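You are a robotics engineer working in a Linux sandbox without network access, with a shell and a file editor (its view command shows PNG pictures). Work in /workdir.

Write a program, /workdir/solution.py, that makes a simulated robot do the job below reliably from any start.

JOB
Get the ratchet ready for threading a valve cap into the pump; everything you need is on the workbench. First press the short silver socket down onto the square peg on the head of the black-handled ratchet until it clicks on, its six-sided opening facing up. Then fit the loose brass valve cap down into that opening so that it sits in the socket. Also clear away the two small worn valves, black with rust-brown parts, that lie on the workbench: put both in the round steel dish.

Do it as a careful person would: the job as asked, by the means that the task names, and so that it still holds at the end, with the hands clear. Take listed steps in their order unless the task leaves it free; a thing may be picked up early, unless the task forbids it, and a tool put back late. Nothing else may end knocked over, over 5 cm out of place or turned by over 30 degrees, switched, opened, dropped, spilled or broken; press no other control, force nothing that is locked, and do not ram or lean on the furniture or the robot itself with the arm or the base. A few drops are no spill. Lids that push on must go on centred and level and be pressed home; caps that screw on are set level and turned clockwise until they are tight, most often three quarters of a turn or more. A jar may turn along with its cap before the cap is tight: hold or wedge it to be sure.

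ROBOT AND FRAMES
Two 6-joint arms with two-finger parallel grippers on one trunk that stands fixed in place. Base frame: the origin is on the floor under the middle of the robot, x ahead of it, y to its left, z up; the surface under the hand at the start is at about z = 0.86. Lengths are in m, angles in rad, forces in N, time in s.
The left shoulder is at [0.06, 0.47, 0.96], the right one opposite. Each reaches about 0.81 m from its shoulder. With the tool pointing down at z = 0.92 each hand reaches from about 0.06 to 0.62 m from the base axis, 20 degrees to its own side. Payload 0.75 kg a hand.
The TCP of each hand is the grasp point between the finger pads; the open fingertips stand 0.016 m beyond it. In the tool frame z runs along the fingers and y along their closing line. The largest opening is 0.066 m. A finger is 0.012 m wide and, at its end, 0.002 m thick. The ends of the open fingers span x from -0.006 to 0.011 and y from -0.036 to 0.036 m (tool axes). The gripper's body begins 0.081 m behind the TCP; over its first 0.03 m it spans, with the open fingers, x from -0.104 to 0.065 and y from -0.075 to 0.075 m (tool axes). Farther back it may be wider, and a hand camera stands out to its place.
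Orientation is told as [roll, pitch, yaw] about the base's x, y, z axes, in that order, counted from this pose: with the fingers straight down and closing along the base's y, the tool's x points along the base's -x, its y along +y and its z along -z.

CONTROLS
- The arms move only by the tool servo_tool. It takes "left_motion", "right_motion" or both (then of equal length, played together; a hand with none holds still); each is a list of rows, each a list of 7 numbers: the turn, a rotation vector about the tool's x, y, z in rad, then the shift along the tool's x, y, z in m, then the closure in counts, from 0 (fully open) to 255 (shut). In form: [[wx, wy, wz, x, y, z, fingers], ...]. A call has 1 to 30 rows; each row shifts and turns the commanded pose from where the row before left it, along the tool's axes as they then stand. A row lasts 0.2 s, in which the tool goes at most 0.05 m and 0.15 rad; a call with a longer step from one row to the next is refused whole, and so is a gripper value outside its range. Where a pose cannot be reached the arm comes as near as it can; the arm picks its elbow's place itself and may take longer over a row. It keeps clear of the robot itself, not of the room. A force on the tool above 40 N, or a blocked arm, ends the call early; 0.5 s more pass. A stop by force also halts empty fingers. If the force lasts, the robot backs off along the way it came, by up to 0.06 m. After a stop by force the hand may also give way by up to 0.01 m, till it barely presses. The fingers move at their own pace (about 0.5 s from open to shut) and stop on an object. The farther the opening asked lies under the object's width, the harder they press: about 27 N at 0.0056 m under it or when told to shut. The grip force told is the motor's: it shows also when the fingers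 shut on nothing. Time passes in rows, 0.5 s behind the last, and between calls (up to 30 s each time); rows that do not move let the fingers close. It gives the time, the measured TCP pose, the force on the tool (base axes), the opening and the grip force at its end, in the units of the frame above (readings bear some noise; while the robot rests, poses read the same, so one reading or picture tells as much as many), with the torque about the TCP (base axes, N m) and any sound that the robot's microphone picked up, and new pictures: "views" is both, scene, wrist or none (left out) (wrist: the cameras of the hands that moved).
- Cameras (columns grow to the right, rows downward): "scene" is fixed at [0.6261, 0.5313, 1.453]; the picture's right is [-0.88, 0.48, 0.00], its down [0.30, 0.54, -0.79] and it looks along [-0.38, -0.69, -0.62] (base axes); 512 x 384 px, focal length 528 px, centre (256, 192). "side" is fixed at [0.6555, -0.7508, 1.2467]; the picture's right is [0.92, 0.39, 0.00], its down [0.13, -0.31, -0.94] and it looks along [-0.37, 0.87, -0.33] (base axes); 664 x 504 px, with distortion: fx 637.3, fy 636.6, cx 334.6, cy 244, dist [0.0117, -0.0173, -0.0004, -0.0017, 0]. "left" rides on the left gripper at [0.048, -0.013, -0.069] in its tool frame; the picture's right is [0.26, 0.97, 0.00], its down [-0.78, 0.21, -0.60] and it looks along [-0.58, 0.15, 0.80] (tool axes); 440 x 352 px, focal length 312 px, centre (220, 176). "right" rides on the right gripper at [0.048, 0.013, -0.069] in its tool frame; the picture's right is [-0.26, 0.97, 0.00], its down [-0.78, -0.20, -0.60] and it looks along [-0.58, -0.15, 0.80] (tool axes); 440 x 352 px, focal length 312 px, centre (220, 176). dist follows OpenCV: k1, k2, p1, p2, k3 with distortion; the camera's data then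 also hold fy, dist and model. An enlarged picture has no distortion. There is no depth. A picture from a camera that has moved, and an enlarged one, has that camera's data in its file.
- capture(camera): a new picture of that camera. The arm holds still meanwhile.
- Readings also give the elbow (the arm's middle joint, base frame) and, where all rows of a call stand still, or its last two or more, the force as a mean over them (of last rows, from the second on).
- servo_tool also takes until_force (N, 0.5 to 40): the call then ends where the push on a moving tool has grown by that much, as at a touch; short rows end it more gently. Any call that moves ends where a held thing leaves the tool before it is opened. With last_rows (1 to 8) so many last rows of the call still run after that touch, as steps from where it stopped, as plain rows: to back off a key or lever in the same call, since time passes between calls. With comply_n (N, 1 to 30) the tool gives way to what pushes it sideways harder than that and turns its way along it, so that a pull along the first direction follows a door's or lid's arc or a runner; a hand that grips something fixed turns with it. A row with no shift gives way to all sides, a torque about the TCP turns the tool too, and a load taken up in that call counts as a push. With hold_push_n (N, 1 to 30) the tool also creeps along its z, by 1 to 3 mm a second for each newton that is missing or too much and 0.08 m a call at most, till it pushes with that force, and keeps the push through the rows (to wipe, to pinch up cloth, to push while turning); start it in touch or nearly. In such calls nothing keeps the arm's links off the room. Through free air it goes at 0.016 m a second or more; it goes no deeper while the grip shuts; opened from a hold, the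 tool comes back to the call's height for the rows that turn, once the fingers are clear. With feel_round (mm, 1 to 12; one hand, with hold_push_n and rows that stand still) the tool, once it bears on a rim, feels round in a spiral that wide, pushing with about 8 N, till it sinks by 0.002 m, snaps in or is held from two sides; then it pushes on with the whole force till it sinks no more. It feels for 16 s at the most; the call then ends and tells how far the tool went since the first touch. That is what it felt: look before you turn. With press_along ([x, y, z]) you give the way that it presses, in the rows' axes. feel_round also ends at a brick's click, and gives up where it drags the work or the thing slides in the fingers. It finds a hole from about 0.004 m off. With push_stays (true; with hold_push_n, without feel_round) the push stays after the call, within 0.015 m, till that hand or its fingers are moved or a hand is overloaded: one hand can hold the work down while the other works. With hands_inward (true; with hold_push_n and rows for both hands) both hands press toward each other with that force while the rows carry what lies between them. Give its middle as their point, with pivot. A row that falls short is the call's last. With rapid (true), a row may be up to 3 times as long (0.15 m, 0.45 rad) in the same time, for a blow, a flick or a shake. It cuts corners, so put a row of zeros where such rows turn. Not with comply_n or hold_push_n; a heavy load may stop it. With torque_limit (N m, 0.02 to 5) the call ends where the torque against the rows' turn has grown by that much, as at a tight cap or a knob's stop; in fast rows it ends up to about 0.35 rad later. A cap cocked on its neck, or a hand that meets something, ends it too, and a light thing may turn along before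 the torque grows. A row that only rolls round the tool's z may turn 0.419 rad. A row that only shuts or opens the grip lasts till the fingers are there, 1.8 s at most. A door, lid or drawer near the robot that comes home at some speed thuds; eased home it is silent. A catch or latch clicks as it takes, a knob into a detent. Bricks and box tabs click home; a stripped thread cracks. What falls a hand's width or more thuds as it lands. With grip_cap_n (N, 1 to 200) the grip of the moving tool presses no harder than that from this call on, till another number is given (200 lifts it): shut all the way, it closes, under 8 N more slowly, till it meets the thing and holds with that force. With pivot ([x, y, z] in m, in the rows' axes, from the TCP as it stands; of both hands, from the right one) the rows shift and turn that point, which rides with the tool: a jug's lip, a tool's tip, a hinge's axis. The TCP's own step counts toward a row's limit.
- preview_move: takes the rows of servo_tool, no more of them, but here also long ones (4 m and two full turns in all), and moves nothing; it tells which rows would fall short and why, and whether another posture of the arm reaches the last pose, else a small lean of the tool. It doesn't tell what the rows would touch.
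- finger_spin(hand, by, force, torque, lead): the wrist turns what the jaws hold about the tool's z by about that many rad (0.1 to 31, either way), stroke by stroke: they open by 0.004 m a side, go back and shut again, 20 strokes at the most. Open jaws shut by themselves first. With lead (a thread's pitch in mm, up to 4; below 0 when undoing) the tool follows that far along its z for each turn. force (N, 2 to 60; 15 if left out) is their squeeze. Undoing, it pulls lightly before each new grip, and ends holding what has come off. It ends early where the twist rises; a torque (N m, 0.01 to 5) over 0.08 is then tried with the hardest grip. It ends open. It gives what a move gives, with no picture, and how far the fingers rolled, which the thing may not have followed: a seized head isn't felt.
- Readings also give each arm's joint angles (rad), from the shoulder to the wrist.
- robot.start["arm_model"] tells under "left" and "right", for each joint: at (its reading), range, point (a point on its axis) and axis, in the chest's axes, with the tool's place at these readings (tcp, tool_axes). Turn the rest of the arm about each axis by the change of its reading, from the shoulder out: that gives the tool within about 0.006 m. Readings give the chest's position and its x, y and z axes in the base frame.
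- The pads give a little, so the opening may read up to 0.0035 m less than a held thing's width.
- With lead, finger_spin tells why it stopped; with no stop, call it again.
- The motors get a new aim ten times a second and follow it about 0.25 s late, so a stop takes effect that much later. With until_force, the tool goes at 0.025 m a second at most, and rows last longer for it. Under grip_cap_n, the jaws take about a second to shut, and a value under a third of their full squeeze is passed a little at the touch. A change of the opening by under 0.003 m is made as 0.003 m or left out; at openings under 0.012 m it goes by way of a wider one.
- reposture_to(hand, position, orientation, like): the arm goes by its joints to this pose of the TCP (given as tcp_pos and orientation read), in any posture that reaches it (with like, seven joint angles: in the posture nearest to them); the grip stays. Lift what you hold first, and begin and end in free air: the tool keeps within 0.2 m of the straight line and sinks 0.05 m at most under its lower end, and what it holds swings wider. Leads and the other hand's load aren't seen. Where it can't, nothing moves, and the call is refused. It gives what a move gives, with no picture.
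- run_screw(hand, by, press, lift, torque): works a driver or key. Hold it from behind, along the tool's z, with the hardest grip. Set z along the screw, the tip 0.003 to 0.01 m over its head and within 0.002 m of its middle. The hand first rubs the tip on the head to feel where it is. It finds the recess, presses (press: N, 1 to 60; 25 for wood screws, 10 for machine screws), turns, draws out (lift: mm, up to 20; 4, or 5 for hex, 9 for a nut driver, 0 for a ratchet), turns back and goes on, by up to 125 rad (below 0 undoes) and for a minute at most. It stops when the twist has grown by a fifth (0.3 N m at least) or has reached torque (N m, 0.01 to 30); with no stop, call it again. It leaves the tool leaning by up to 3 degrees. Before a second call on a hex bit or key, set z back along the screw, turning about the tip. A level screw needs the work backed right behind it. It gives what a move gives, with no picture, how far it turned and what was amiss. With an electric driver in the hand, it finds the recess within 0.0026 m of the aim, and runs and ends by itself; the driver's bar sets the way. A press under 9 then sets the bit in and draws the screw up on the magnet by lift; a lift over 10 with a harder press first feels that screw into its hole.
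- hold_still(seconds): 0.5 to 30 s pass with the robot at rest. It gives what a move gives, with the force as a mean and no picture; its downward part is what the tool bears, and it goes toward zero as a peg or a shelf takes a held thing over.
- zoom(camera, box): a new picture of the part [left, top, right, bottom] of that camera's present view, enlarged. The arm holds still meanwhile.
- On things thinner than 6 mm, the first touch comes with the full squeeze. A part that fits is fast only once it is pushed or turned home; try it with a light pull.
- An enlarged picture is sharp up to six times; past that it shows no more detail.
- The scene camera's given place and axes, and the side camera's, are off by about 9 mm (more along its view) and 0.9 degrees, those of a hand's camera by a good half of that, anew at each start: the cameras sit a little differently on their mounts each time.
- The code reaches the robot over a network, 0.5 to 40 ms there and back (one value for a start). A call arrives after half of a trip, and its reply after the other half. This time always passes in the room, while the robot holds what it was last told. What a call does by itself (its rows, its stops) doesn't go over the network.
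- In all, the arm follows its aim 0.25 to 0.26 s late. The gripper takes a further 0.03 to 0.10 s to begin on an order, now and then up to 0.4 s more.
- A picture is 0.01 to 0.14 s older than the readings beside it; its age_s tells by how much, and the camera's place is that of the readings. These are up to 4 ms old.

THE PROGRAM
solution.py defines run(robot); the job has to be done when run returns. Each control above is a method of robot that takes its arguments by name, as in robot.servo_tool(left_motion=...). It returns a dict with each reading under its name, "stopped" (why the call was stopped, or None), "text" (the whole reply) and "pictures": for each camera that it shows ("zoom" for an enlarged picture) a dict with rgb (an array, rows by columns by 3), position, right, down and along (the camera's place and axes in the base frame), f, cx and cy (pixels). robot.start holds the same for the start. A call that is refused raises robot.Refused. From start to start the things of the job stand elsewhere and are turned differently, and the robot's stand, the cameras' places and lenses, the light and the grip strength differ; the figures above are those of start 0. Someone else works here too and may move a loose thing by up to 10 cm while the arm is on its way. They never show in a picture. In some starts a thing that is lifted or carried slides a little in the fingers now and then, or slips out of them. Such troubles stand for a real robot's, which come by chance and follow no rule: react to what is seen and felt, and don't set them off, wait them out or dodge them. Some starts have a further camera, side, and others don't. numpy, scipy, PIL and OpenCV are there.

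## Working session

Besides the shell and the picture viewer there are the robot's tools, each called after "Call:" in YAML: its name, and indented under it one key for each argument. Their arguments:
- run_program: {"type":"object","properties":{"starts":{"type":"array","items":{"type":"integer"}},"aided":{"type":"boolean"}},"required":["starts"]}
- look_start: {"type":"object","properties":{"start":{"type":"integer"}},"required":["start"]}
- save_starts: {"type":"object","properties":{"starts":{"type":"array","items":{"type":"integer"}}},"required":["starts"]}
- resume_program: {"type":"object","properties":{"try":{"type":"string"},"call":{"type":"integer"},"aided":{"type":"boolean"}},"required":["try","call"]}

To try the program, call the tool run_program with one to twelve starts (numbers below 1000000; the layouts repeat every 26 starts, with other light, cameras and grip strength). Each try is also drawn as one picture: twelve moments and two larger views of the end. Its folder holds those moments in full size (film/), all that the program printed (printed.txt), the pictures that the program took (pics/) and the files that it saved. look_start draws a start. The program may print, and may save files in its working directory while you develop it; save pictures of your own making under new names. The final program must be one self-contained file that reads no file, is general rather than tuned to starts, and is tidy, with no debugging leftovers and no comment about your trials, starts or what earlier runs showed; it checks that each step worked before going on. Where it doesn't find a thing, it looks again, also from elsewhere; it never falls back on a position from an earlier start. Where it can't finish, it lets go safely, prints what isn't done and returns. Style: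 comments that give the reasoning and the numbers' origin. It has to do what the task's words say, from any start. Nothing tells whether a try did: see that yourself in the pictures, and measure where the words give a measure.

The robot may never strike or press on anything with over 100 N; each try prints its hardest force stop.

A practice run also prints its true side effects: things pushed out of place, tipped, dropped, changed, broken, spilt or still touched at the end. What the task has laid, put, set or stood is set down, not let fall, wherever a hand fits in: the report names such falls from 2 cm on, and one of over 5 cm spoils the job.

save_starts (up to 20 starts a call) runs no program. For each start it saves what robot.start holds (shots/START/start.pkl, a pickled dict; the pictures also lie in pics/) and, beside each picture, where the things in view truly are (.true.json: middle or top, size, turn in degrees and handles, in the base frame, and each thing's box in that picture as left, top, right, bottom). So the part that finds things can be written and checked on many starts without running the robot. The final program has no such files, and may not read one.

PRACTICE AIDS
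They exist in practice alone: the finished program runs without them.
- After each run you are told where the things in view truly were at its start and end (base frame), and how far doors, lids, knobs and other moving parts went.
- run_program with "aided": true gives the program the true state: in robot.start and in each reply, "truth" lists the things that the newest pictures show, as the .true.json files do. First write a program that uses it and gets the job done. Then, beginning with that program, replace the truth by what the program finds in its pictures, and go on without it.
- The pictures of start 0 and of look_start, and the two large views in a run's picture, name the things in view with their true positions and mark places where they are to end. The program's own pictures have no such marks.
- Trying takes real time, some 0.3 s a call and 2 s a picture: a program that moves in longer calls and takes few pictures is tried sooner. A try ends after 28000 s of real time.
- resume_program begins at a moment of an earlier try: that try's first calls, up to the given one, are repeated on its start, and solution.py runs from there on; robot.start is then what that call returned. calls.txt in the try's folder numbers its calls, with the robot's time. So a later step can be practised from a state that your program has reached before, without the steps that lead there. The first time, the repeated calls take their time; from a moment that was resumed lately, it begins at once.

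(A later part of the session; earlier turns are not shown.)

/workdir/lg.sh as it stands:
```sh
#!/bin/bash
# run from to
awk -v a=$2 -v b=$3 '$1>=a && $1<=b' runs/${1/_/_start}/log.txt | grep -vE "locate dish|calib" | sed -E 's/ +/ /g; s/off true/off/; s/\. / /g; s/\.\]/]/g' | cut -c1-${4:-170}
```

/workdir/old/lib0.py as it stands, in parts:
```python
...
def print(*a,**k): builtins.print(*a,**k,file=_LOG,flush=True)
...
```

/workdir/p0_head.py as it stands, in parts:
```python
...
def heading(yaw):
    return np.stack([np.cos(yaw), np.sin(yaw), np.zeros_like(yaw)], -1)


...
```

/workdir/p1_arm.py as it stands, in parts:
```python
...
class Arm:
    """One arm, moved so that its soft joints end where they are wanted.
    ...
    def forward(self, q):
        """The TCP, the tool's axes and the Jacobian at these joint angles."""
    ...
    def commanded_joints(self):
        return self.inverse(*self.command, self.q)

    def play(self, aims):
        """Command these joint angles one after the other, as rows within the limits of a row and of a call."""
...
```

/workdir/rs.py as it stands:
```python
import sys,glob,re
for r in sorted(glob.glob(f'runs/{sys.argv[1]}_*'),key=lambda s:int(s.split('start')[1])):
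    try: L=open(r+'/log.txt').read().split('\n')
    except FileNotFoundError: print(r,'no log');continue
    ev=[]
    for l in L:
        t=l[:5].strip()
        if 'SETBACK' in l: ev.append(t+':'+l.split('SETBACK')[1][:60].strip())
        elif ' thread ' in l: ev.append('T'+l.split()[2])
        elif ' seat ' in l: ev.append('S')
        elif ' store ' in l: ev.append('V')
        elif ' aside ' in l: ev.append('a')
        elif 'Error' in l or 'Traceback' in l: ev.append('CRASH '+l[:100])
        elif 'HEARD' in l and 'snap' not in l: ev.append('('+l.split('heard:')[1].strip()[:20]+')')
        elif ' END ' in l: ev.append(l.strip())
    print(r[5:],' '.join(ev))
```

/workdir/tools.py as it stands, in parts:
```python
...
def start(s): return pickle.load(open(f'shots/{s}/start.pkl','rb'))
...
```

Call:
run_program:
  starts: [9,12,14,18,20,22]
  aided: true

```text
start 9: the program ran to its end; ended at 309 s after 298 calls; force stops 0; side effects: none; picture: runs/042_start9/film.png
truly, at the start (base frame, m): ratchet wrench drive middle [0.31, -0.008, 0.887], turned to -0.0 degrees (shut 0.0, open 360.0); brass valve cap middle [0.377, 0.239, 0.873], turned 103.0 degrees; wrench socket middle [0.444, 0.261, 0.876], turned -19.0 degrees; worn valve middle [0.351, -0.058, 0.869], turned 100.0 degrees; steel parts dish middle [0.363, -0.315, 0.881], turned 36.0 degrees; worn valve middle [0.352, 0.006, 0.869], turned 0.0 degrees; ratchet wrench reversing dial middle [0.31, -0.008, 0.863], turned to -0.0 degrees (shut 0.0, open 40.0); ratchet wrench middle [0.31, 0.103, 0.874], turned -90.0 degrees; coupler sleeve middle [0.568, 0.168, 1.209], slid to -0.0 (shut 0.0, open 0.005); flat screwdriver middle [0.502, 0.417, 0.87], turned 1.0 degrees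; wheel middle [0.543, -0.134, 0.962], turned to -0.0 degrees (shut 0.0, open 360.0); off button middle [0.566, -0.162, 1.194], slid to -0.0 (shut 0.0, open 0.004); on button middle [0.566, -0.162, 1.214], slid to -0.0 (shut 0.0, open 0.004); torque setting grip middle [0.399, 0.509, 0.874], turned to 0.0 degrees (shut 0.0, open 300.0); pressure knob middle [0.639, 0.168, 1.279], turned to 0.0 degrees (shut 0.0, open 330.0); relief valve middle [0.63, 0.011, 1.144], turned 0.0 degrees
truly, at the end (base frame, m): ratchet wrench drive middle [0.314, -0.01, 0.887], turned to 2.6 degrees (shut 0.0, open 360.0); brass valve cap middle [0.314, -0.013, 0.91], turned -22.0 degrees; wrench socket middle [0.314, -0.01, 0.898], turned -81.0 degrees; worn valve middle [0.337, -0.312, 0.883], turned 70.0 degrees; steel parts dish middle [0.363, -0.315, 0.881], turned 36.0 degrees; worn valve middle [0.389, -0.317, 0.883], turned -1.0 degrees; ratchet wrench middle [0.311, 0.101, 0.874], turned -89.0 degrees; off button middle [0.566, -0.162, 1.194], slid to -0.0 (shut 0.0, open 0.004); coupler sleeve middle [0.568, 0.168, 1.209], slid to -0.0 (shut 0.0, open 0.005); on button middle [0.566, -0.162, 1.214], slid to -0.0 (shut 0.0, open 0.004); flat screwdriver middle [0.502, 0.417, 0.87], turned 1.0 degrees; wheel middle [0.543, -0.134, 0.962], turned to -0.0 degrees (shut 0.0, open 360.0); torque setting grip middle [0.399, 0.509, 0.874], turned to 0.0 degrees (shut 0.0, open 300.0); warning tag middle [0.639, -0.306, 1.099], turned to -0.0 degrees (shut 0.0, open 80.0); ratchet wrench reversing dial middle [0.314, -0.01, 0.863], turned to 0.2 degrees (shut 0.0, open 40.0); long-nose pliers middle [0.403, 0.587, 0.866], turned 8.0 degrees
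truly, parts that move: ratchet wrench drive turns from 0 (shut) to 360 (open) degrees: -0 at the start, -0.1 to 2.6 on the way, 2.6 at the end; ratchet wrench reversing dial turns from 0 (shut) to 40 (open) degrees: -0 at the start, -0 to 0.8 on the way, 0.2 at the end; coupler sleeve slides from 0 (shut) to 5 (open) mm: -0 at the start, -0 to -0 on the way, -0 at the end; wheel turns from 0 (shut) to 360 (open) degrees: -0 at the start, -0 to -0 on the way, -0 at the end; off button slides from 0 (shut) to 4 (open) mm: -0 at the start, -0 to -0 on the way, -0 at the end; on button slides from 0 (shut) to 4 (open) mm: -0 at the start, -0 to -0 on the way, -0 at the end; torque setting grip turns from 0 (shut) to 300 (open) degrees: 0 at the start, 0 to 0 on the way, 0 at the end; pressure knob turns from 0 (shut) to 330 (open) degrees: 0 at the start, 0 to 0 on the way, 0 at the end
Done: the socket has clicked on, the cap sits in it, and both valves are in the dish.

start 12: the program ran to its end; ended at 447 s after 425 calls; force stops 0; side effects: none; picture: runs/042_start12/film.png
truly, at the start (base frame, m): ratchet wrench drive middle [0.31, -0.008, 0.887], turned to -0.0 degrees (shut 0.0, open 360.0); brass valve cap middle [0.385, 0.221, 0.873], turned -74.0 degrees; wrench socket middle [0.456, 0.062, 0.876], turned 134.0 degrees; worn valve middle [0.373, -0.088, 0.869], turned -151.0 degrees; steel parts dish middle [0.398, -0.243, 0.881], turned 163.0 degrees; worn valve middle [0.434, -0.048, 0.869], turned -35.0 degrees; ratchet wrench middle [0.31, 0.103, 0.874], turned -90.0 degrees; wheel middle [0.543, -0.134, 0.962], turned to -0.0 degrees (shut 0.0, open 360.0); off button middle [0.566, -0.162, 1.194], slid to -0.0 (shut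 0.0, open 0.004); on button middle [0.566, -0.162, 1.214], slid to -0.0 (shut 0.0, open 0.004); relief valve middle [0.63, 0.011, 1.144], turned 0.0 degrees; brass blanking plug middle [0.635, 0.033, 1.208], turned 0.0 degrees; flat screwdriver middle [0.502, 0.418, 0.87], turned 1.0 degrees; warning tag middle [0.639, -0.305, 1.099], turned to -0.0 degrees (shut 0.0, open 80.0)
truly, at the end (base frame, m): ratchet wrench drive middle [0.31, -0.006, 0.887], turned to -0.1 degrees (shut 0.0, open 360.0); brass valve cap middle [0.309, -0.008, 0.91], turned -119.0 degrees; wrench socket middle [0.31, -0.006, 0.898], turned -179.0 degrees; worn valve middle [0.42, -0.221, 0.883], turned 146.0 degrees; steel parts dish middle [0.398, -0.243, 0.881], turned 163.0 degrees; worn valve middle [0.385, -0.265, 0.883], turned -30.0 degrees; ratchet wrench middle [0.318, 0.105, 0.874], turned -94.0 degrees; off button middle [0.566, -0.162, 1.194], slid to -0.0 (shut 0.0, open 0.004); on button middle [0.566, -0.162, 1.214], slid to -0.0 (shut 0.0, open 0.004); torque setting grip middle [0.398, 0.509, 0.874], turned to 0.0 degrees (shut 0.0, open 300.0); wheel middle [0.543, -0.134, 0.962], turned to -0.0 degrees (shut 0.0, open 360.0); warning tag middle [0.639, -0.305, 1.099], turned to -0.0 degrees (shut 0.0, open 80.0); ratchet wrench reversing dial middle [0.31, -0.006, 0.863], turned to 0.2 degrees (shut 0.0, open 40.0); long-nose pliers middle [0.403, 0.587, 0.866], turned 8.0 degrees; pliers handle middle [0.378, 0.62, 0.866], turned to 16.0 degrees (shut 0.0, open 24.0)
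truly, parts that move: ratchet wrench drive turns from 0 (shut) to 360 (open) degrees: -0 at the start, -0.2 to -0 on the way, -0.1 at the end; wheel turns from 0 (shut) to 360 (open) degrees: -0 at the start, -0 to -0 on the way, -0 at the end; off button slides from 0 (shut) to 4 (open) mm: -0 at the start, -0 to -0 on the way, -0 at the end; on button slides from 0 (shut) to 4 (open) mm: -0 at the start, -0 to -0 on the way, -0 at the end; warning tag turns from 0 (shut) to 80 (open) degrees: -0 at the start, -0 to -0 on the way, -0 at the end; torque setting grip turns from 0 (shut) to 300 (open) degrees: 0 at the start, 0 to 0 on the way, 0 at the end; pliers handle turns from 0 (shut) to 24 (open) degrees: 16 at the start, 16 to 16 on the way, 16 at the end; ratchet wrench reversing dial turns from 0 (shut) to 40 (open) degrees: -0 at the start, -0 to 0.3 on the way, 0.2 at the end
Looking again: stopped in row 1 (left hand): the held thing left the tool; the commanded pose is now the measured one.
Done: the socket has clicked on, the cap sits in it, and both valves are in the dish.

start 14: the program ran to its end; ended at 530 s after 404 calls; force stops 1, the hardest at 40 N; side effects: socket is still touched; picture: runs/042_start14/film.png
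truly, at the start (base frame, m): ratchet wrench drive middle [0.36, -0.058, 0.887], turned to -0.0 degrees (shut 0.0, open 360.0); brass valve cap middle [0.406, 0.122, 0.873], turned -155.0 degrees; wrench socket middle [0.464, 0.228, 0.876], turned 162.0 degrees; worn valve middle [0.423, 0.002, 0.869], turned -144.0 degrees; steel parts dish middle [0.38, -0.317, 0.881], turned -41.0 degrees; worn valve middle [0.312, -0.059, 0.869], turned -55.0 degrees; ratchet wrench reversing dial middle [0.36, -0.058, 0.863], turned to -0.0 degrees (shut 0.0, open 40.0); ratchet wrench middle [0.36, 0.053, 0.874], turned -90.0 degrees; coupler sleeve middle [0.618, 0.118, 1.209], slid to -0.0 (shut 0.0, open 0.005); wheel middle [0.593, -0.184, 0.962], turned to -0.0 degrees (shut 0.0, open 360.0); flat screwdriver middle [0.552, 0.368, 0.87], turned 1.0 degrees; off button middle [0.616, -0.212, 1.194], slid to -0.0 (shut 0.0, open 0.004); on button middle [0.616, -0.212, 1.214], slid to -0.0 (shut 0.0, open 0.004); torque setting grip middle [0.448, 0.459, 0.874], turned to 0.0 degrees (shut 0.0, open 300.0); pressure knob middle [0.689, 0.118, 1.279], turned to 0.0 degrees (shut 0.0, open 330.0); brass blanking plug middle [0.685, -0.017, 1.208], turned 0.0 degrees
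truly, at the end (base frame, m): ratchet wrench drive middle [0.362, -0.059, 0.887], turned to -0.1 degrees (shut 0.0, open 360.0); brass valve cap middle [0.406, 0.122, 0.873], turned -155.0 degrees; wrench socket middle [0.261, 0.293, 1.103], turned -117.0 degrees; worn valve middle [0.434, -0.404, 0.883], turned -169.0 degrees; steel parts dish middle [0.425, -0.39, 0.881], turned -41.0 degrees; worn valve middle [0.396, -0.383, 0.883], turned -78.0 degrees; ratchet wrench middle [0.361, 0.052, 0.874], turned -89.0 degrees; torque setting grip middle [0.448, 0.459, 0.874], turned to 0.0 degrees (shut 0.0, open 300.0); flat screwdriver middle [0.552, 0.368, 0.87], turned 1.0 degrees; off button middle [0.616, -0.212, 1.194], slid to -0.0 (shut 0.0, open 0.004); on button middle [0.616, -0.212, 1.214], slid to -0.0 (shut 0.0, open 0.004); ratchet wrench reversing dial middle [0.362, -0.059, 0.863], turned to 0.0 degrees (shut 0.0, open 40.0); wheel middle [0.593, -0.184, 0.962], turned to -0.0 degrees (shut 0.0, open 360.0); long-nose pliers middle [0.453, 0.537, 0.866], turned 8.0 degrees; coupler sleeve middle [0.618, 0.118, 1.209], slid to -0.0 (shut 0.0, open 0.005); pliers handle middle [0.428, 0.57, 0.866], turned to 16.0 degrees (shut 0.0, open 24.0)
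truly, parts that move: ratchet wrench drive turns from 0 (shut) to 360 (open) degrees: -0 at the start, -0.1 to 0.1 on the way, -0.1 at the end; ratchet wrench reversing dial turns from 0 (shut) to 40 (open) degrees: -0 at the start, -0 to 0.1 on the way, 0 at the end; coupler sleeve slides from 0 (shut) to 5 (open) mm: -0 at the start, -0 to -0 on the way, -0 at the end; wheel turns from 0 (shut) to 360 (open) degrees: -0 at the start, -0 to -0 on the way, -0 at the end; off button slides from 0 (shut) to 4 (open) mm: -0 at the start, -0 to -0 on the way, -0 at the end; on button slides from 0 (shut) to 4 (open) mm: -0 at the start, -0 to -0 on the way, -0 at the end; torque setting grip turns from 0 (shut) to 300 (open) degrees: 0 at the start, 0 to 0 on the way, 0 at the end; pressure knob turns from 0 (shut) to 330 (open) degrees: 0 at the start, 0 to 0 on the way, 0 at the end
Looking again: stopped in row 1 (left hand): the force on the tool passed its limit at 40 N (the readings are from after the stop); the commanded pose is now the measured one.
Looking again: no loose socket is to be seen.
Looking again: no loose socket is to be seen.
Looking again: no loose socket is to be seen.
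Looking again: no loose socket is to be seen.
Looking again: no loose socket is to be seen.
Looking again: no loose socket is to be seen.
Not done: the socket is not on the ratchet, and so the cap is not in it.

start 18: the program ran to its end; ended at 233 s after 238 calls; force stops 0; side effects: none; picture: runs/042_start18/film.png
truly, at the start (base frame, m): ratchet wrench drive middle [0.31, 0.042, 0.887], turned to -0.0 degrees (shut 0.0, open 360.0); brass valve cap middle [0.472, 0.064, 0.873], turned 81.0 degrees; wrench socket middle [0.46, 0.183, 0.876], turned -49.0 degrees; worn valve middle [0.419, 0.04, 0.869], turned -172.0 degrees; steel parts dish middle [0.365, -0.173, 0.881], turned 127.0 degrees; worn valve middle [0.361, -0.005, 0.869], turned -57.0 degrees; ratchet wrench middle [0.31, 0.153, 0.874], turned -90.0 degrees; ratchet wrench reversing dial middle [0.31, 0.042, 0.863], turned to -0.0 degrees (shut 0.0, open 40.0); coupler sleeve middle [0.568, 0.218, 1.209], slid to -0.0 (shut 0.0, open 0.005); wheel middle [0.543, -0.084, 0.962], turned to -0.0 degrees (shut 0.0, open 360.0); off button middle [0.566, -0.112, 1.194], slid to -0.0 (shut 0.0, open 0.004); on button middle [0.566, -0.112, 1.214], slid to -0.0 (shut 0.0, open 0.004); relief valve middle [0.63, 0.061, 1.144], turned 0.0 degrees; brass blanking plug middle [0.635, 0.083, 1.208], turned 0.0 degrees; pressure knob middle [0.639, 0.218, 1.279], turned to 0.0 degrees (shut 0.0, open 330.0); flat screwdriver middle [0.502, 0.467, 0.87], turned 1.0 degrees
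truly, at the end (base frame, m): ratchet wrench drive middle [0.313, 0.044, 0.887], turned to 22.1 degrees (shut 0.0, open 360.0); brass valve cap middle [0.314, 0.042, 0.91], turned 58.0 degrees; wrench socket middle [0.313, 0.044, 0.898], turned -61.0 degrees; worn valve middle [0.351, -0.19, 0.883], turned -170.0 degrees; steel parts dish middle [0.365, -0.173, 0.881], turned 127.0 degrees; worn valve middle [0.375, -0.149, 0.883], turned -89.0 degrees; ratchet wrench middle [0.311, 0.155, 0.874], turned -89.0 degrees; coupler sleeve middle [0.568, 0.218, 1.209], slid to -0.0 (shut 0.0, open 0.005); off button middle [0.566, -0.112, 1.194], slid to -0.0 (shut 0.0, open 0.004); on button middle [0.566, -0.112, 1.214], slid to -0.0 (shut 0.0, open 0.004); ratchet wrench reversing dial middle [0.313, 0.044, 0.863], turned to 0.0 degrees (shut 0.0, open 40.0); warning tag middle [0.639, -0.256, 1.099], turned to -0.0 degrees (shut 0.0, open 80.0); wheel middle [0.543, -0.084, 0.962], turned to -0.0 degrees (shut 0.0, open 360.0); pressure knob middle [0.639, 0.218, 1.279], turned to 0.0 degrees (shut 0.0, open 330.0); relief valve middle [0.63, 0.061, 1.144], turned 0.0 degrees; brass blanking plug middle [0.635, 0.083, 1.208], turned 0.0 degrees
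truly, parts that move: ratchet wrench drive turns from 0 (shut) to 360 (open) degrees: -0 at the start, -0 to 22.1 on the way, 22.1 at the end; ratchet wrench reversing dial turns from 0 (shut) to 40 (open) degrees: -0 at the start, -0 to -0 on the way, 0 at the end; coupler sleeve slides from 0 (shut) to 5 (open) mm: -0 at the start, -0 to -0 on the way, -0 at the end; wheel turns from 0 (shut) to 360 (open) degrees: -0 at the start, -0 to -0 on the way, -0 at the end; off button slides from 0 (shut) to 4 (open) mm: -0 at the start, -0 to -0 on the way, -0 at the end; on button slides from 0 (shut) to 4 (open) mm: -0 at the start, -0 to -0 on the way, -0 at the end; pressure knob turns from 0 (shut) to 330 (open) degrees: 0 at the start, 0 to 0 on the way, 0 at the end; warning tag turns from 0 (shut) to 80 (open) degrees: -0 at the start, -0 to -0 on the way, -0 at the end
Done: the socket has clicked on, the cap sits in it, and both valves are in the dish.

start 20: the program ran to its end; ended at 339 s after 323 calls; force stops 0; side effects: none; picture: runs/042_start20/film.png
truly, at the start (base frame, m): ratchet wrench drive middle [0.36, -0.008, 0.887], turned to -0.0 degrees (shut 0.0, open 360.0); brass valve cap middle [0.516, 0.031, 0.873], turned 122.0 degrees; wrench socket middle [0.455, 0.291, 0.876], turned 114.0 degrees; worn valve middle [0.415, -0.06, 0.869], turned 129.0 degrees; steel parts dish middle [0.448, -0.234, 0.881], turned 3.0 degrees; worn valve middle [0.529, -0.103, 0.869], turned 37.0 degrees; ratchet wrench middle [0.36, 0.103, 0.874], turned -90.0 degrees; coupler sleeve middle [0.618, 0.168, 1.209], slid to -0.0 (shut 0.0, open 0.005); off button middle [0.616, -0.162, 1.194], slid to -0.0 (shut 0.0, open 0.004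); on button middle [0.616, -0.162, 1.214], slid to -0.0 (shut 0.0, open 0.004); wheel middle [0.593, -0.134, 0.962], turned to -0.0 degrees (shut 0.0, open 360.0); flat screwdriver middle [0.552, 0.417, 0.87], turned 1.0 degrees; pressure knob middle [0.689, 0.168, 1.279], turned to 0.0 degrees (shut 0.0, open 330.0); brass blanking plug middle [0.685, 0.033, 1.208], turned 0.0 degrees; torque setting grip middle [0.449, 0.509, 0.874], turned to 0.0 degrees (shut 0.0, open 300.0)
truly, at the end (base frame, m): ratchet wrench drive middle [0.361, -0.008, 0.887], turned to -0.0 degrees (shut 0.0, open 360.0); brass valve cap middle [0.36, -0.01, 0.91], turned 96.0 degrees; wrench socket middle [0.361, -0.008, 0.898], turned 96.0 degrees; worn valve middle [0.43, -0.238, 0.883], turned 101.0 degrees; steel parts dish middle [0.448, -0.234, 0.881], turned 3.0 degrees; worn valve middle [0.459, -0.215, 0.883], turned 53.0 degrees; ratchet wrench middle [0.361, 0.103, 0.874], turned -90.0 degrees; flat screwdriver middle [0.552, 0.417, 0.87], turned 1.0 degrees; coupler sleeve middle [0.618, 0.168, 1.209], slid to -0.0 (shut 0.0, open 0.005); off button middle [0.616, -0.162, 1.194], slid to -0.0 (shut 0.0, open 0.004); torque setting grip middle [0.449, 0.509, 0.874], turned to 0.0 degrees (shut 0.0, open 300.0); on button middle [0.616, -0.162, 1.214], slid to -0.0 (shut 0.0, open 0.004); wheel middle [0.593, -0.134, 0.962], turned to -0.0 degrees (shut 0.0, open 360.0); long-nose pliers middle [0.453, 0.587, 0.866], turned 8.0 degrees; warning tag middle [0.689, -0.306, 1.099], turned to -0.0 degrees (shut 0.0, open 80.0)
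truly, parts that move: ratchet wrench drive turns from 0 (shut) to 360 (open) degrees: -0 at the start, -0.1 to -0 on the way, -0 at the end; coupler sleeve slides from 0 (shut) to 5 (open) mm: -0 at the start, -0 to -0 on the way, -0 at the end; off button slides from 0 (shut) to 4 (open) mm: -0 at the start, -0 to -0 on the way, -0 at the end; on button slides from 0 (shut) to 4 (open) mm: -0 at the start, -0 to -0 on the way, -0 at the end; wheel turns from 0 (shut) to 360 (open) degrees: -0 at the start, -0 to -0 on the way, -0 at the end; pressure knob turns from 0 (shut) to 330 (open) degrees: 0 at the start, 0 to 0 on the way, 0 at the end; torque setting grip turns from 0 (shut) to 300 (open) degrees: 0 at the start, 0 to 0 on the way, 0 at the end; warning tag turns from 0 (shut) to 80 (open) degrees: -0 at the start, -0 to -0 on the way, -0 at the end
Looking again: the cap is not where it was.
Done: the socket has clicked on, the cap sits in it, and both valves are in the dish.

start 22: the program ran to its end; ended at 292 s after 278 calls; force stops 0; side effects: none; picture: runs/042_start22/film.png
truly, at the start (base frame, m): ratchet wrench drive middle [0.31, 0.042, 0.887], turned to -0.0 degrees (shut 0.0, open 360.0); brass valve cap middle [0.4, 0.127, 0.873], turned 115.0 degrees; wrench socket middle [0.454, 0.32, 0.876], turned 170.0 degrees; worn valve middle [0.462, -0.016, 0.869], turned -5.0 degrees; steel parts dish middle [0.42, -0.137, 0.881], turned -92.0 degrees; worn valve middle [0.371, 0.014, 0.869], turned 49.0 degrees; ratchet wrench middle [0.31, 0.153, 0.874], turned -90.0 degrees; wheel middle [0.543, -0.084, 0.962], turned to -0.0 degrees (shut 0.0, open 360.0); coupler sleeve middle [0.568, 0.218, 1.209], slid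 to -0.0 (shut 0.0, open 0.005); off button middle [0.566, -0.112, 1.194], slid to -0.0 (shut 0.0, open 0.004); on button middle [0.566, -0.112, 1.214], slid to -0.0 (shut 0.0, open 0.004); relief valve middle [0.63, 0.061, 1.144], turned 0.0 degrees; flat screwdriver middle [0.502, 0.468, 0.87], turned 1.0 degrees; pressure knob middle [0.639, 0.218, 1.279], turned to 0.0 degrees (shut 0.0, open 330.0); warning tag middle [0.639, -0.255, 1.099], turned to -0.0 degrees (shut 0.0, open 80.0); pressure washer middle [0.725, 0.021, 1.315], turned -90.0 degrees
truly, at the end (base frame, m): ratchet wrench drive middle [0.313, 0.04, 0.887], turned to -0.1 degrees (shut 0.0, open 360.0); brass valve cap middle [0.315, 0.04, 0.91], turned 97.0 degrees; wrench socket middle [0.313, 0.04, 0.898], turned 95.0 degrees; worn valve middle [0.412, -0.153, 0.883], turned 9.0 degrees; steel parts dish middle [0.42, -0.137, 0.881], turned -92.0 degrees; worn valve middle [0.439, -0.103, 0.883], turned -8.0 degrees; ratchet wrench middle [0.312, 0.151, 0.874], turned -89.0 degrees; coupler sleeve middle [0.568, 0.218, 1.209], slid to -0.0 (shut 0.0, open 0.005); off button middle [0.566, -0.112, 1.194], slid to -0.0 (shut 0.0, open 0.004); on button middle [0.566, -0.112, 1.214], slid to -0.0 (shut 0.0, open 0.004); flat screwdriver middle [0.502, 0.468, 0.87], turned 1.0 degrees; warning tag middle [0.639, -0.255, 1.099], turned to -0.0 degrees (shut 0.0, open 80.0); wheel middle [0.543, -0.084, 0.962], turned to -0.0 degrees (shut 0.0, open 360.0); torque setting grip middle [0.398, 0.559, 0.874], turned to 0.0 degrees (shut 0.0, open 300.0); pressure knob middle [0.639, 0.218, 1.279], turned to 0.0 degrees (shut 0.0, open 330.0); relief valve middle [0.63, 0.061, 1.144], turned 0.0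 degrees
truly, parts that move: ratchet wrench drive turns from 0 (shut) to 360 (open) degrees: -0 at the start, -0.1 to -0 on the way, -0.1 at the end; wheel turns from 0 (shut) to 360 (open) degrees: -0 at the start, -0 to -0 on the way, -0 at the end; coupler sleeve slides from 0 (shut) to 5 (open) mm: -0 at the start, -0 to -0 on the way, -0 at the end; off button slides from 0 (shut) to 4 (open) mm: -0 at the start, -0 to -0 on the way, -0 at the end; on button slides from 0 (shut) to 4 (open) mm: -0 at the start, -0 to -0 on the way, -0 at the end; pressure knob turns from 0 (shut) to 330 (open) degrees: 0 at the start, 0 to 0 on the way, 0 at the end; warning tag turns from 0 (shut) to 80 (open) degrees: -0 at the start, -0 to -0 on the way, -0 at the end; torque setting grip turns from 0 (shut) to 300 (open) degrees: 0 at the start, 0 to 0 on the way, 0 at the end
Done: the socket has clicked on, the cap sits in it, and both valves are in the dish.
```

```bash
cd /workdir; python3 rs.py 042; ./lg.sh 042_14 60 135 150 | grep -vE "vantage|move \[" | tail -50; grep -hE " top |righted" runs/042_*/log.txt
```

```text
042_start9 T0 T1 S V V 310 END cpu 26
042_start12 T0 T0 S 225:stopped in row 1 (left hand): the held thing left the tool; a S V V 447 END cpu 31
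042_start14 T0 119:stopped in row 1 (left hand): the force on the tool passed 173:no loose socket is to be seen 224:no loose socket is to be seen 268:no loose socket is to be seen 313:no loose socket is to be seen 358:no loose socket is to be seen 436:no loose socket is to be seen V V 530 END cpu 38
042_start18 T0 S V V 233 END cpu 19
042_start20 T0 121:the cap is not where it was S V a V 339 END cpu 27
042_start22 T0 S V a V 292 END cpu 20
 61 #17 locate socket(465,225,0 t2 y40 s0.62) d [-0.3 -1 0.4] | off [ 0 -3 0] tilt 0
 63 opening 0.0282
 65 #18 load socket(463,225,11 t1 y40 s0.62) d [-0.6 0.1 -0.1] | off [ 1 -3 0] tilt 1
 65 thread 0 [left yaw -50 lean 23 cost 0.1]
 72 #19 load socket(372,-5,62 t21 y66 s0.71) d [ 0.4 -0 0.2] | off [-0 -4 3] tilt 21
 72 #20 locate peg(359,-58,2 t3 y5 s0.71) d [-0 0.8 -1 ] | off [-2 -1 2] tilt None
 72 #21 locate peg(359,-57,3 t3 y5 s0.74) d [-0.8 1.6 1 ] | off [-2 1 3] tilt None
 75 #22 load socket(372,-45,47 t21 y66 s0.74) d [-0.4 -0.1 -0 ] | off [ 0 -4 3] tilt 20
 75 #23 locate peg(360,-58,3 t3 y5 s0.73) d [ 1.6 -1.7 0.4] | off [-1 -1 3] tilt None
 75 #24 locate peg(360,-58,3 t3 y5 s0.72) d [-0.1 0 0.1] | off [-1 -1 3] tilt None
 78 #25 load socket(344,-70,46 t21 y66 s0.75) d [0.4 0.1 0.1] | off [ 1 -4 4] tilt 20
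 78 #26 locate peg(361,-61,4 t3 y2 s0.62) d [ 2.9 -4 1.6] | off [ 0 -3 4] tilt None
 78 #27 locate peg(365,-62,2 t4 y4 s0.61) d [ 3.3 -1.6 -1.8] | off [ 3 -5 2] tilt None
 80 #28 load socket(358,-59,44 t21 y64 s0.74) d [-0.6 -0.1 0.1] | off [-0 -4 4] tilt 20
 80 #29 trim peg(361,-60,3 t3 y5 s0.70) d [-1.3 0.2 0.3] | off [-0 -3 3] tilt None
 83 hover -5.8 0.1 4.3 | true -7 0 3 tilt 21 yaw 4 ERR peg (4.8 -1.5 1.3) (2.6 -1.1 0.8) (-3.5 -0.7 1.6) (-0.5 -0.9 1.2) final (0.8 -0.2 0.9)
 87 touch -6.6 -1.6 -0.0 | true -7 -2 -1 tilt 21 yaw 4
 90 slid 3.6 0.1 -1.0 | true 0 -0 -2 tilt 20 yaw 2
 96 #30 load socket(365,-63,30 t3 y64 s0.66) d [ 0.5 0.2 -0.6] | off [ 2 -3 2] tilt 1
 96 righted 5.1 2.1 -6.0 | true 1 -1 -4 tilt 1 yaw 0
 97 press [361.2 -59.5 914.1] [-7.1 14.5 0.9] False
 97 press [361.2 -59.6 913.7] [ 4.4 -7.8 10.6] False
 98 press [361.1 -59.8 913.6] [ 4.5 -9.4 13.6] False
 99 press [361.1 -59.8 913.5] [ 5.9 -11.1 16.5] False
 114 top [-0.5 -3.5 0.2]
 115 press [360.1 -62.1 919.3] [ 2.6 -4.4 13.4] False
 115 press [360 -62.1 919.1] [ 5.9 -13.9 19.1] False
 116 press [359.8 -62.1 919 ] [ 3.8 -7 21.1] False
 117 press [359.6 -62.2 918.8] [ 2.8 -7.4 21.4] False
 118 press [359.1 -62.1 918.5] [ 0.1 -2.7 26 ] False
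 119 SETBACK stopped in row 1 (left hand): the force on the tool passed its limit at 40 N (the readings are from after the stop); the commanded pose i
   99      righted 7.0 2.1 -6.9 | true 0 0 -5 tilt 1 yaw -1
  116     top [ 0.6 -1.4  0.9]
  182      righted 5.2 2.1 -7.4 | true -0 0 -4 tilt 1 yaw -0
   96      righted 5.1 2.1 -6.0 | true 1 -1 -4 tilt 1 yaw 0
  114     top [-0.5 -3.5  0.2]
   84      righted 3.2 -2.2 -7.0 | true 0 -1 -8 tilt 3 yaw 1
   96      righted 3.1 -0.5 -7.9 | true -1 0 -7 tilt 3 yaw 2
   90      righted 5.2 1.5 -8.5 | true -0 -0 -5 tilt 1 yaw -1
   94      righted 6.2 -2.8 -2.0 | true -2 -1 1 tilt 1 yaw -0
  123      righted 6.0 -0.0 -8.2 | true -0 -0 -5 tilt 1 yaw 1
```

```bash
cd /workdir && awk '$0 ~ /./' runs/042_start14/calls.txt | sed -n '88,125p' | cut -c1-200; ./lg.sh 042_12 95 135 150 | grep -vE "vantage|move \["
```

```text
88 98.8 s servo_tool
89 99.5 s servo_tool
90 100.5 s servo_tool
91 102.0 s servo_tool
92 103.0 s servo_tool
93 104.3 s servo_tool
94 105.7 s servo_tool
95 107.0 s servo_tool
96 108.2 s servo_tool
97 109.2 s servo_tool
98 110.1 s servo_tool
99 111.1 s servo_tool
100 112.0 s servo_tool
101 113.0 s servo_tool
102 113.9 s servo_tool
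103 114.7 s servo_tool
104 115.4 s servo_tool
105 116.1 s servo_tool
106 116.9 s servo_tool
107 117.6 s servo_tool
108 118.6 s servo_tool
109 120.0 s servo_tool
110 123.3 s servo_tool
111 129.1 s servo_tool
112 130.1 s hold_still
113 130.1 s capture
114 134.1 s servo_tool
115 135.1 s hold_still
116 135.2 s capture
117 137.7 s servo_tool
118 138.8 s hold_still
119 138.8 s capture
120 140.9 s servo_tool
121 144.0 s servo_tool
122 145.1 s hold_still
123 145.1 s capture
124 148.7 s servo_tool
125 149.7 s hold_still
 99 #30 load socket(308,-18,32 t4 y67 s0.68) d [-0.2 -0.3 -0.4] | off [-2 -8 5] tilt 1
 99 righted 7.0 2.1 -6.9 | true 0 0 -5 tilt 1 yaw -1
 100 press [307.2 -14 919.4] [ 1.1 -1.9 3.8] False
 101 press [307.1 -13.9 918.8] [ 1.7 -5.5 10 ] False
 102 press [307.1 -13.9 918.6] [-1.5 0.4 9.4] False
 102 press [307.1 -13.8 918.4] [ 2.5 -7.1 17.5] False
 116 top [ 0.6 -1.4 0.9]
 116 press [306.3 -13.4 920.9] [ 1.2 -1.8 11.7] False
 117 press [306.4 -13.8 920.4] [ 4.7 -8.8 18.9] False
 118 press [306.3 -13.7 920.4] [ 5.9 -12.3 21.5] False
 119 press [306.2 -13.7 920.2] [ 6.4 -15.5 25.9] False
 119 press [306 -13.7 920.1] [ 3.7 -6.4 25 ] False
 120 press [306.1 -13.7 920 ] [ 4.2 -9 28.3] False
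 121 press [305.8 -13.8 919.9] [ 7.8 -15.5 35.4] False
 123 inspect [301.1 -17.2 875 ] [right yaw 60 lean 17 cost 0.0]
 132 #31 locate peg(314,2,-0 t0 y43 s0.06) d [13.1 18.9 -0.1] | off [ 4 10 -0] tilt None
 132 #32 locate socket(313,2,22 t1 y-0 s0.44) d [12.1 18.9 0.3] | off [ 3 9 -1] tilt 0
 132 #33 locate socket(314,3,24 t1 y-0 s0.52) d [1.1 1.6 1.5] | off [ 4 11 1] tilt 0
 132 #33 locate socket(315,3,24 t2 y11 s0.52) d [ 0.3 0 -0 ] | off [ 4 10 1] tilt 0
 132 inspect [314.6 3.4 883.8] [left yaw -60 lean 17 cost 0.0]
```

View /workdir/runs/042_start14/film.png

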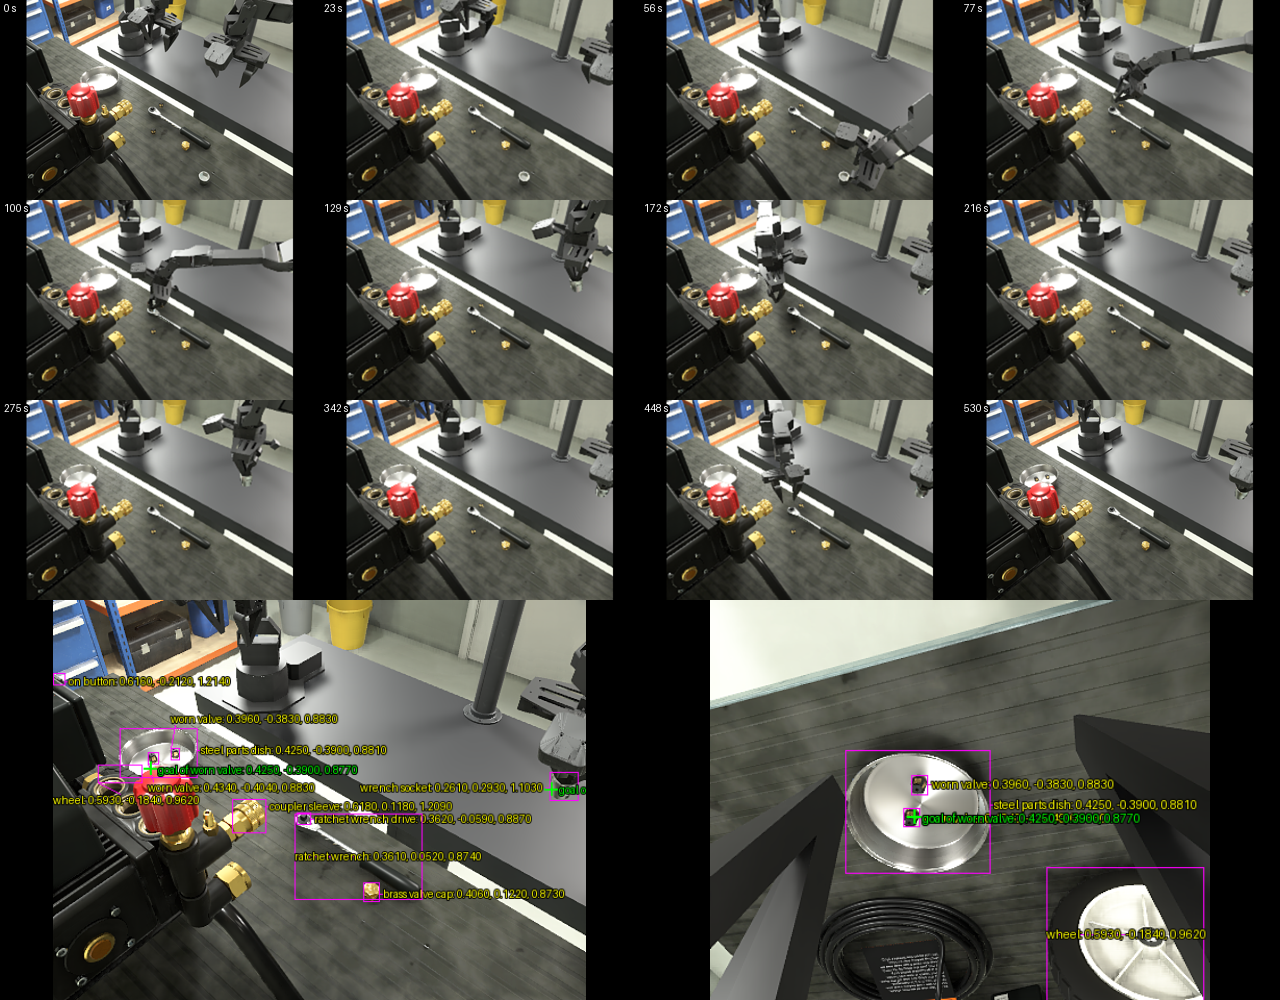

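```bash
cd /workdir && for r in 042_start12 042_start14 040_start19 032_start16 033_start16 040_start16; do t=$(grep -m1 " press " runs/$r/log.txt | awk '{print $1}'); echo $r $t $(grep -m1 "thread 0" runs/$r/log.txt | awk '{print $4}'); awk -v t=$t '$2>t-3.5 && $2<t+1' runs/$r/calls.txt | tr '\n' ';'; echo; done
cat > x_press.py <<'EOF'

def log(*a): pass
def mm(v): return (np.array(v)*1e3).round(1)
np.set_printoptions(legacy='1.25',suppress=True)
_read=Arm.read
def read(self,reply): self.reply=reply;_read(self,reply)
Arm.read=read
def run(robot):
    a=Arm(robot,'left' if robot.start['left_opening']<0.04 else 'right');a.closure=255.0;z0=a.tcp.copy()
    def say(tag):
        T={t['name']:t for t in a.reply.get('truth') or []};s,p=T.get('wrench socket'),T.get('ratchet wrench drive')
        x=(mm(np.array(s['centre'])-p['centre']-[0,0,0.0215]),s.get('tilt'),mm(p['centre'])[:2]) if s and p else ''
        print(tag,mm(a.tcp-z0),a.force.round(),*x,a.clicked)
    say('start')
    for k in range(11):
        q=a.commanded_joints()-0.015*a.forward(a.q)[2][2]
        a.play([q]);say('press')
        if not a.clicked and a.force[2]>11:
            J=a.forward(a.q)[2]
            a.play([q+np.linalg.solve(J,np.r_[0.004*heading(t),0,0,0]) for t in np.arange(7)*np.pi/3]+[q]);say('  wiggle')
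        if a.clicked or a.force[2]>33 or z0[2]-a.tcp[2]>0.012: break
EOF
cat p0_head.py p1_arm.py x_press.py > solution.py
```

```text
042_start12 100 [left
85 97.0 s servo_tool;86 98.2 s servo_tool;87 99.2 s hold_still;88 99.2 s zoom;89 100.0 s servo_tool;90 100.8 s servo_tool;
042_start14 97 [left
82 94.5 s servo_tool;83 95.5 s hold_still;84 95.6 s zoom;85 96.6 s servo_tool;86 97.3 s servo_tool;
040_start19 94 [left
84 91.9 s servo_tool;85 92.9 s hold_still;86 92.9 s zoom;87 93.1 s zoom;88 93.8 s servo_tool;89 94.6 s servo_tool;
032_start16 74 [left
51 71.2 s servo_tool;52 72.3 s servo_tool;53 73.4 s servo_tool;54 74.1 s servo_tool;55 74.8 s servo_tool;
033_start16 97 [left
72 94.2 s servo_tool;73 95.4 s servo_tool;74 96.4 s hold_still;75 96.4 s capture;76 97.3 s servo_tool;
040_start16 106 [left
92 102.6 s servo_tool;93 103.7 s servo_tool;94 104.7 s hold_still;95 104.7 s zoom;96 104.9 s zoom;97 105.6 s servo_tool;98 106.5 s servo_tool;
```

Call:
resume_program:
  try: "042_start14"
  call: 84
  aided: true

```text
start 14: the program ran to its end; ended at 101 s after 5 calls; force stops 0; side effects: socket is still touched; picture: runs/043_start14/film.png
truly, at the start (base frame, m): ratchet wrench drive middle [0.36, -0.058, 0.887], turned to -0.0 degrees (shut 0.0, open 360.0); brass valve cap middle [0.406, 0.122, 0.873], turned -155.0 degrees; wrench socket middle [0.464, 0.228, 0.876], turned 162.0 degrees; worn valve middle [0.423, 0.002, 0.869], turned -144.0 degrees; steel parts dish middle [0.38, -0.317, 0.881], turned -41.0 degrees; worn valve middle [0.312, -0.059, 0.869], turned -55.0 degrees; ratchet wrench reversing dial middle [0.36, -0.058, 0.863], turned to -0.0 degrees (shut 0.0, open 40.0); ratchet wrench middle [0.36, 0.053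, 0.874], turned -90.0 degrees; coupler sleeve middle [0.618, 0.118, 1.209], slid to -0.0 (shut 0.0, open 0.005); wheel middle [0.593, -0.184, 0.962], turned to -0.0 degrees (shut 0.0, open 360.0); flat screwdriver middle [0.552, 0.368, 0.87], turned 1.0 degrees; off button middle [0.616, -0.212, 1.194], slid to -0.0 (shut 0.0, open 0.004); on button middle [0.616, -0.212, 1.214], slid to -0.0 (shut 0.0, open 0.004); torque setting grip middle [0.448, 0.459, 0.874], turned to 0.0 degrees (shut 0.0, open 300.0); pressure knob middle [0.689, 0.118, 1.279], turned to 0.0 degrees (shut 0.0, open 330.0); brass blanking plug middle [0.685, -0.017, 1.208], turned 0.0 degrees
truly, at the end (base frame, m): ratchet wrench drive middle [0.362, -0.059, 0.887], turned to 0.5 degrees (shut 0.0, open 360.0); brass valve cap middle [0.406, 0.122, 0.873], turned -155.0 degrees; wrench socket middle [0.362, -0.06, 0.898], turned -172.0 degrees; worn valve middle [0.423, 0.002, 0.869], turned -144.0 degrees; steel parts dish middle [0.38, -0.317, 0.881], turned -41.0 degrees; worn valve middle [0.312, -0.059, 0.869], turned -55.0 degrees; ratchet wrench reversing dial middle [0.362, -0.059, 0.863], turned to 0.1 degrees (shut 0.0, open 40.0); ratchet wrench middle [0.361, 0.052, 0.874], turned -89.0 degrees; wheel middle [0.593, -0.184, 0.962], turned to -0.0 degrees (shut 0.0, open 360.0); off button middle [0.616, -0.212, 1.194], slid to -0.0 (shut 0.0, open 0.004); on button middle [0.616, -0.212, 1.214], slid to -0.0 (shut 0.0, open 0.004); warning tag middle [0.689, -0.355, 1.099], turned to -0.0 degrees (shut 0.0, open 80.0); coupler sleeve middle [0.618, 0.118, 1.209], slid to -0.0 (shut 0.0, open 0.005); brass blanking plug middle [0.685, -0.017, 1.208], turned 0.0 degrees; flat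 screwdriver middle [0.552, 0.368, 0.87], turned 1.0 degrees
truly, parts that move: ratchet wrench drive turns from 0 (shut) to 360 (open) degrees: -0 at the start, -0 to 0.5 on the way, 0.5 at the end; ratchet wrench reversing dial turns from 0 (shut) to 40 (open) degrees: -0 at the start, -0 to 0.1 on the way, 0.1 at the end; coupler sleeve slides from 0 (shut) to 5 (open) mm: -0 at the start, -0 to -0 on the way, -0 at the end; wheel turns from 0 (shut) to 360 (open) degrees: -0 at the start, -0 to -0 on the way, -0 at the end; off button slides from 0 (shut) to 4 (open) mm: -0 at the start, -0 to -0 on the way, -0 at the end; on button slides from 0 (shut) to 4 (open) mm: -0 at the start, -0 to -0 on the way, -0 at the end; torque setting grip turns from 0 (shut) to 300 (open) degrees: 0 at the start, 0 to 0 on the way, 0 at the end; pressure knob turns from 0 (shut) to 330 (open) degrees: 0 at the start, 0 to 0 on the way, 0 at the end
start [0. 0. 0.] [-10.  20.  -3.] [ 0.  -1.  -4.5] 1 [362. -59.] False
press [ 0.2 -0.1 -4.2] [-7. 17. -0.] [ 0.   0.  -8.5] 2 [362. -59.] False
press [ 0.3 -0.2 -4.6] [  6. -10.  10.] [ 0.  -1.  -9.5] 2 [362. -59.] False
press [ 0.3 -0.2 -4.7] [ 5. -7. 13.] [ 0.  -1.  -9.5] 2 [362. -59.] False
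  wiggle [ 0.5 -0.6 -5. ] [  8. -14.  17.] [ 0.  -1.  -9.5] 1 [362. -59.] False
press [ 0.6 -0.3 -5.8] [-4.  8. 13.] [  0.   -1.  -10.5] 1 [362. -59.] True
```

Call:
resume_program:
  try: "032_start16"
  call: 53
  aided: true

```text
start 16: the program ran to its end; ended at 86 s after 9 calls; force stops 0; side effects: socket tipped; socket is still touched; picture: runs/044_start16/film.png
truly, at the start (base frame, m): ratchet wrench drive middle [0.31, -0.008, 0.887], turned to -0.0 degrees (shut 0.0, open 360.0); brass valve cap middle [0.399, 0.227, 0.873], turned 101.0 degrees; wrench socket middle [0.442, 0.043, 0.876], turned 62.0 degrees; worn valve middle [0.304, -0.082, 0.869], turned 170.0 degrees; steel parts dish middle [0.426, -0.219, 0.881], turned -5.0 degrees; worn valve middle [0.362, 0.006, 0.869], turned 140.0 degrees; ratchet wrench middle [0.31, 0.103, 0.874], turned -90.0 degrees; ratchet wrench reversing dial middle [0.31, -0.008, 0.863], turned to -0.0 degrees (shut 0.0, open 40.0); wheel middle [0.543, -0.134, 0.962], turned to -0.0 degrees (shut 0.0, open 360.0); off button middle [0.566, -0.162, 1.194], slid to -0.0 (shut 0.0, open 0.004); coupler sleeve middle [0.568, 0.168, 1.209], slid to -0.0 (shut 0.0, open 0.005); on button middle [0.566, -0.162, 1.214], slid to -0.0 (shut 0.0, open 0.004); brass blanking plug middle [0.635, 0.033, 1.208], turned 0.0 degrees; pressure knob middle [0.639, 0.168, 1.279], turned to 0.0 degrees (shut 0.0, open 330.0); flat screwdriver middle [0.502, 0.418, 0.87], turned 1.0 degrees
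truly, at the end (base frame, m): ratchet wrench drive middle [0.306, -0.005, 0.887], turned to 0.3 degrees (shut 0.0, open 360.0); brass valve cap middle [0.399, 0.227, 0.873], turned 101.0 degrees; wrench socket middle [0.322, -0.012, 0.9], turned 80.0 degrees; worn valve middle [0.304, -0.082, 0.869], turned 170.0 degrees; steel parts dish middle [0.426, -0.219, 0.881], turned -5.0 degrees; worn valve middle [0.362, 0.006, 0.869], turned 140.0 degrees; ratchet wrench reversing dial middle [0.306, -0.005, 0.863], turned to 0.3 degrees (shut 0.0, open 40.0); ratchet wrench middle [0.309, 0.106, 0.874], turned -92.0 degrees; wheel middle [0.543, -0.134, 0.962], turned to -0.0 degrees (shut 0.0, open 360.0); off button middle [0.566, -0.162, 1.194], slid to -0.0 (shut 0.0, open 0.004); on button middle [0.566, -0.162, 1.214], slid to -0.0 (shut 0.0, open 0.004); coupler sleeve middle [0.568, 0.168, 1.209], slid to -0.0 (shut 0.0, open 0.005); brass blanking plug middle [0.635, 0.033, 1.208], turned 0.0 degrees; flat screwdriver middle [0.502, 0.418, 0.87], turned 1.0 degrees
truly, parts that move: ratchet wrench drive turns from 0 (shut) to 360 (open) degrees: -0 at the start, -0 to 0.3 on the way, 0.3 at the end; ratchet wrench reversing dial turns from 0 (shut) to 40 (open) degrees: -0 at the start, -0 to 0.3 on the way, 0.3 at the end; wheel turns from 0 (shut) to 360 (open) degrees: -0 at the start, -0 to -0 on the way, -0 at the end; off button slides from 0 (shut) to 4 (open) mm: -0 at the start, -0 to -0 on the way, -0 at the end; coupler sleeve slides from 0 (shut) to 5 (open) mm: -0 at the start, -0 to -0 on the way, -0 at the end; on button slides from 0 (shut) to 4 (open) mm: -0 at the start, -0 to -0 on the way, -0 at the end; pressure knob turns from 0 (shut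) to 330 (open) degrees: 0 at the start, 0 to 0 on the way, 0 at the end; torque setting grip turns from 0 (shut) to 300 (open) degrees: 0 at the start, 0 to 0 on the way, 0 at the end
start [0. 0. 0.] [-8. 20. -1.] [ 5.  -8.   0.5] 3 [310.  -8.] False
press [ 0.3  0.  -0.1] [-8. 17.  3.] [ 5.  -8.   0.5] 4 [310.  -8.] False
press [ 0.4 -0.1 -0.2] [ 1. -4. 12.] [ 5.  -8.   0.5] 4 [310.  -8.] False
  wiggle [ 0.6 -0.4 -0.4] [  6. -14.  17.] [ 6.  -9.  -0.5] 6 [310.  -8.] False
press [ 0.6 -0.4 -0.4] [  4. -11.  18.] [ 6.  -9.  -0.5] 6 [310.  -8.] False
  wiggle [ 0.9 -0.6 -0.6] [  5. -15.  20.] [ 6.  -9.  -0.5] 7 [310.  -8.] False
press [ 0.7 -0.4 -0.6] [ 2. -7. 18.] [ 6.  -9.  -0.5] 7 [310.  -8.] False
  wiggle [ 1.8 -1.  -1.7] [  6. -13.  21.] [  7.  -10.   -0.5] 12 [310.  -8.] False
press [ 1.7 -1.2 -4. ] [  8. -17.  22.] [  8.  -10.   -0.5] 15 [310.  -8.] False
  wiggle [  4.4   5.  -14.6] [ 5. -8. 14.] [16.  -7.  -8.5] 59 [306.  -5.] False
```

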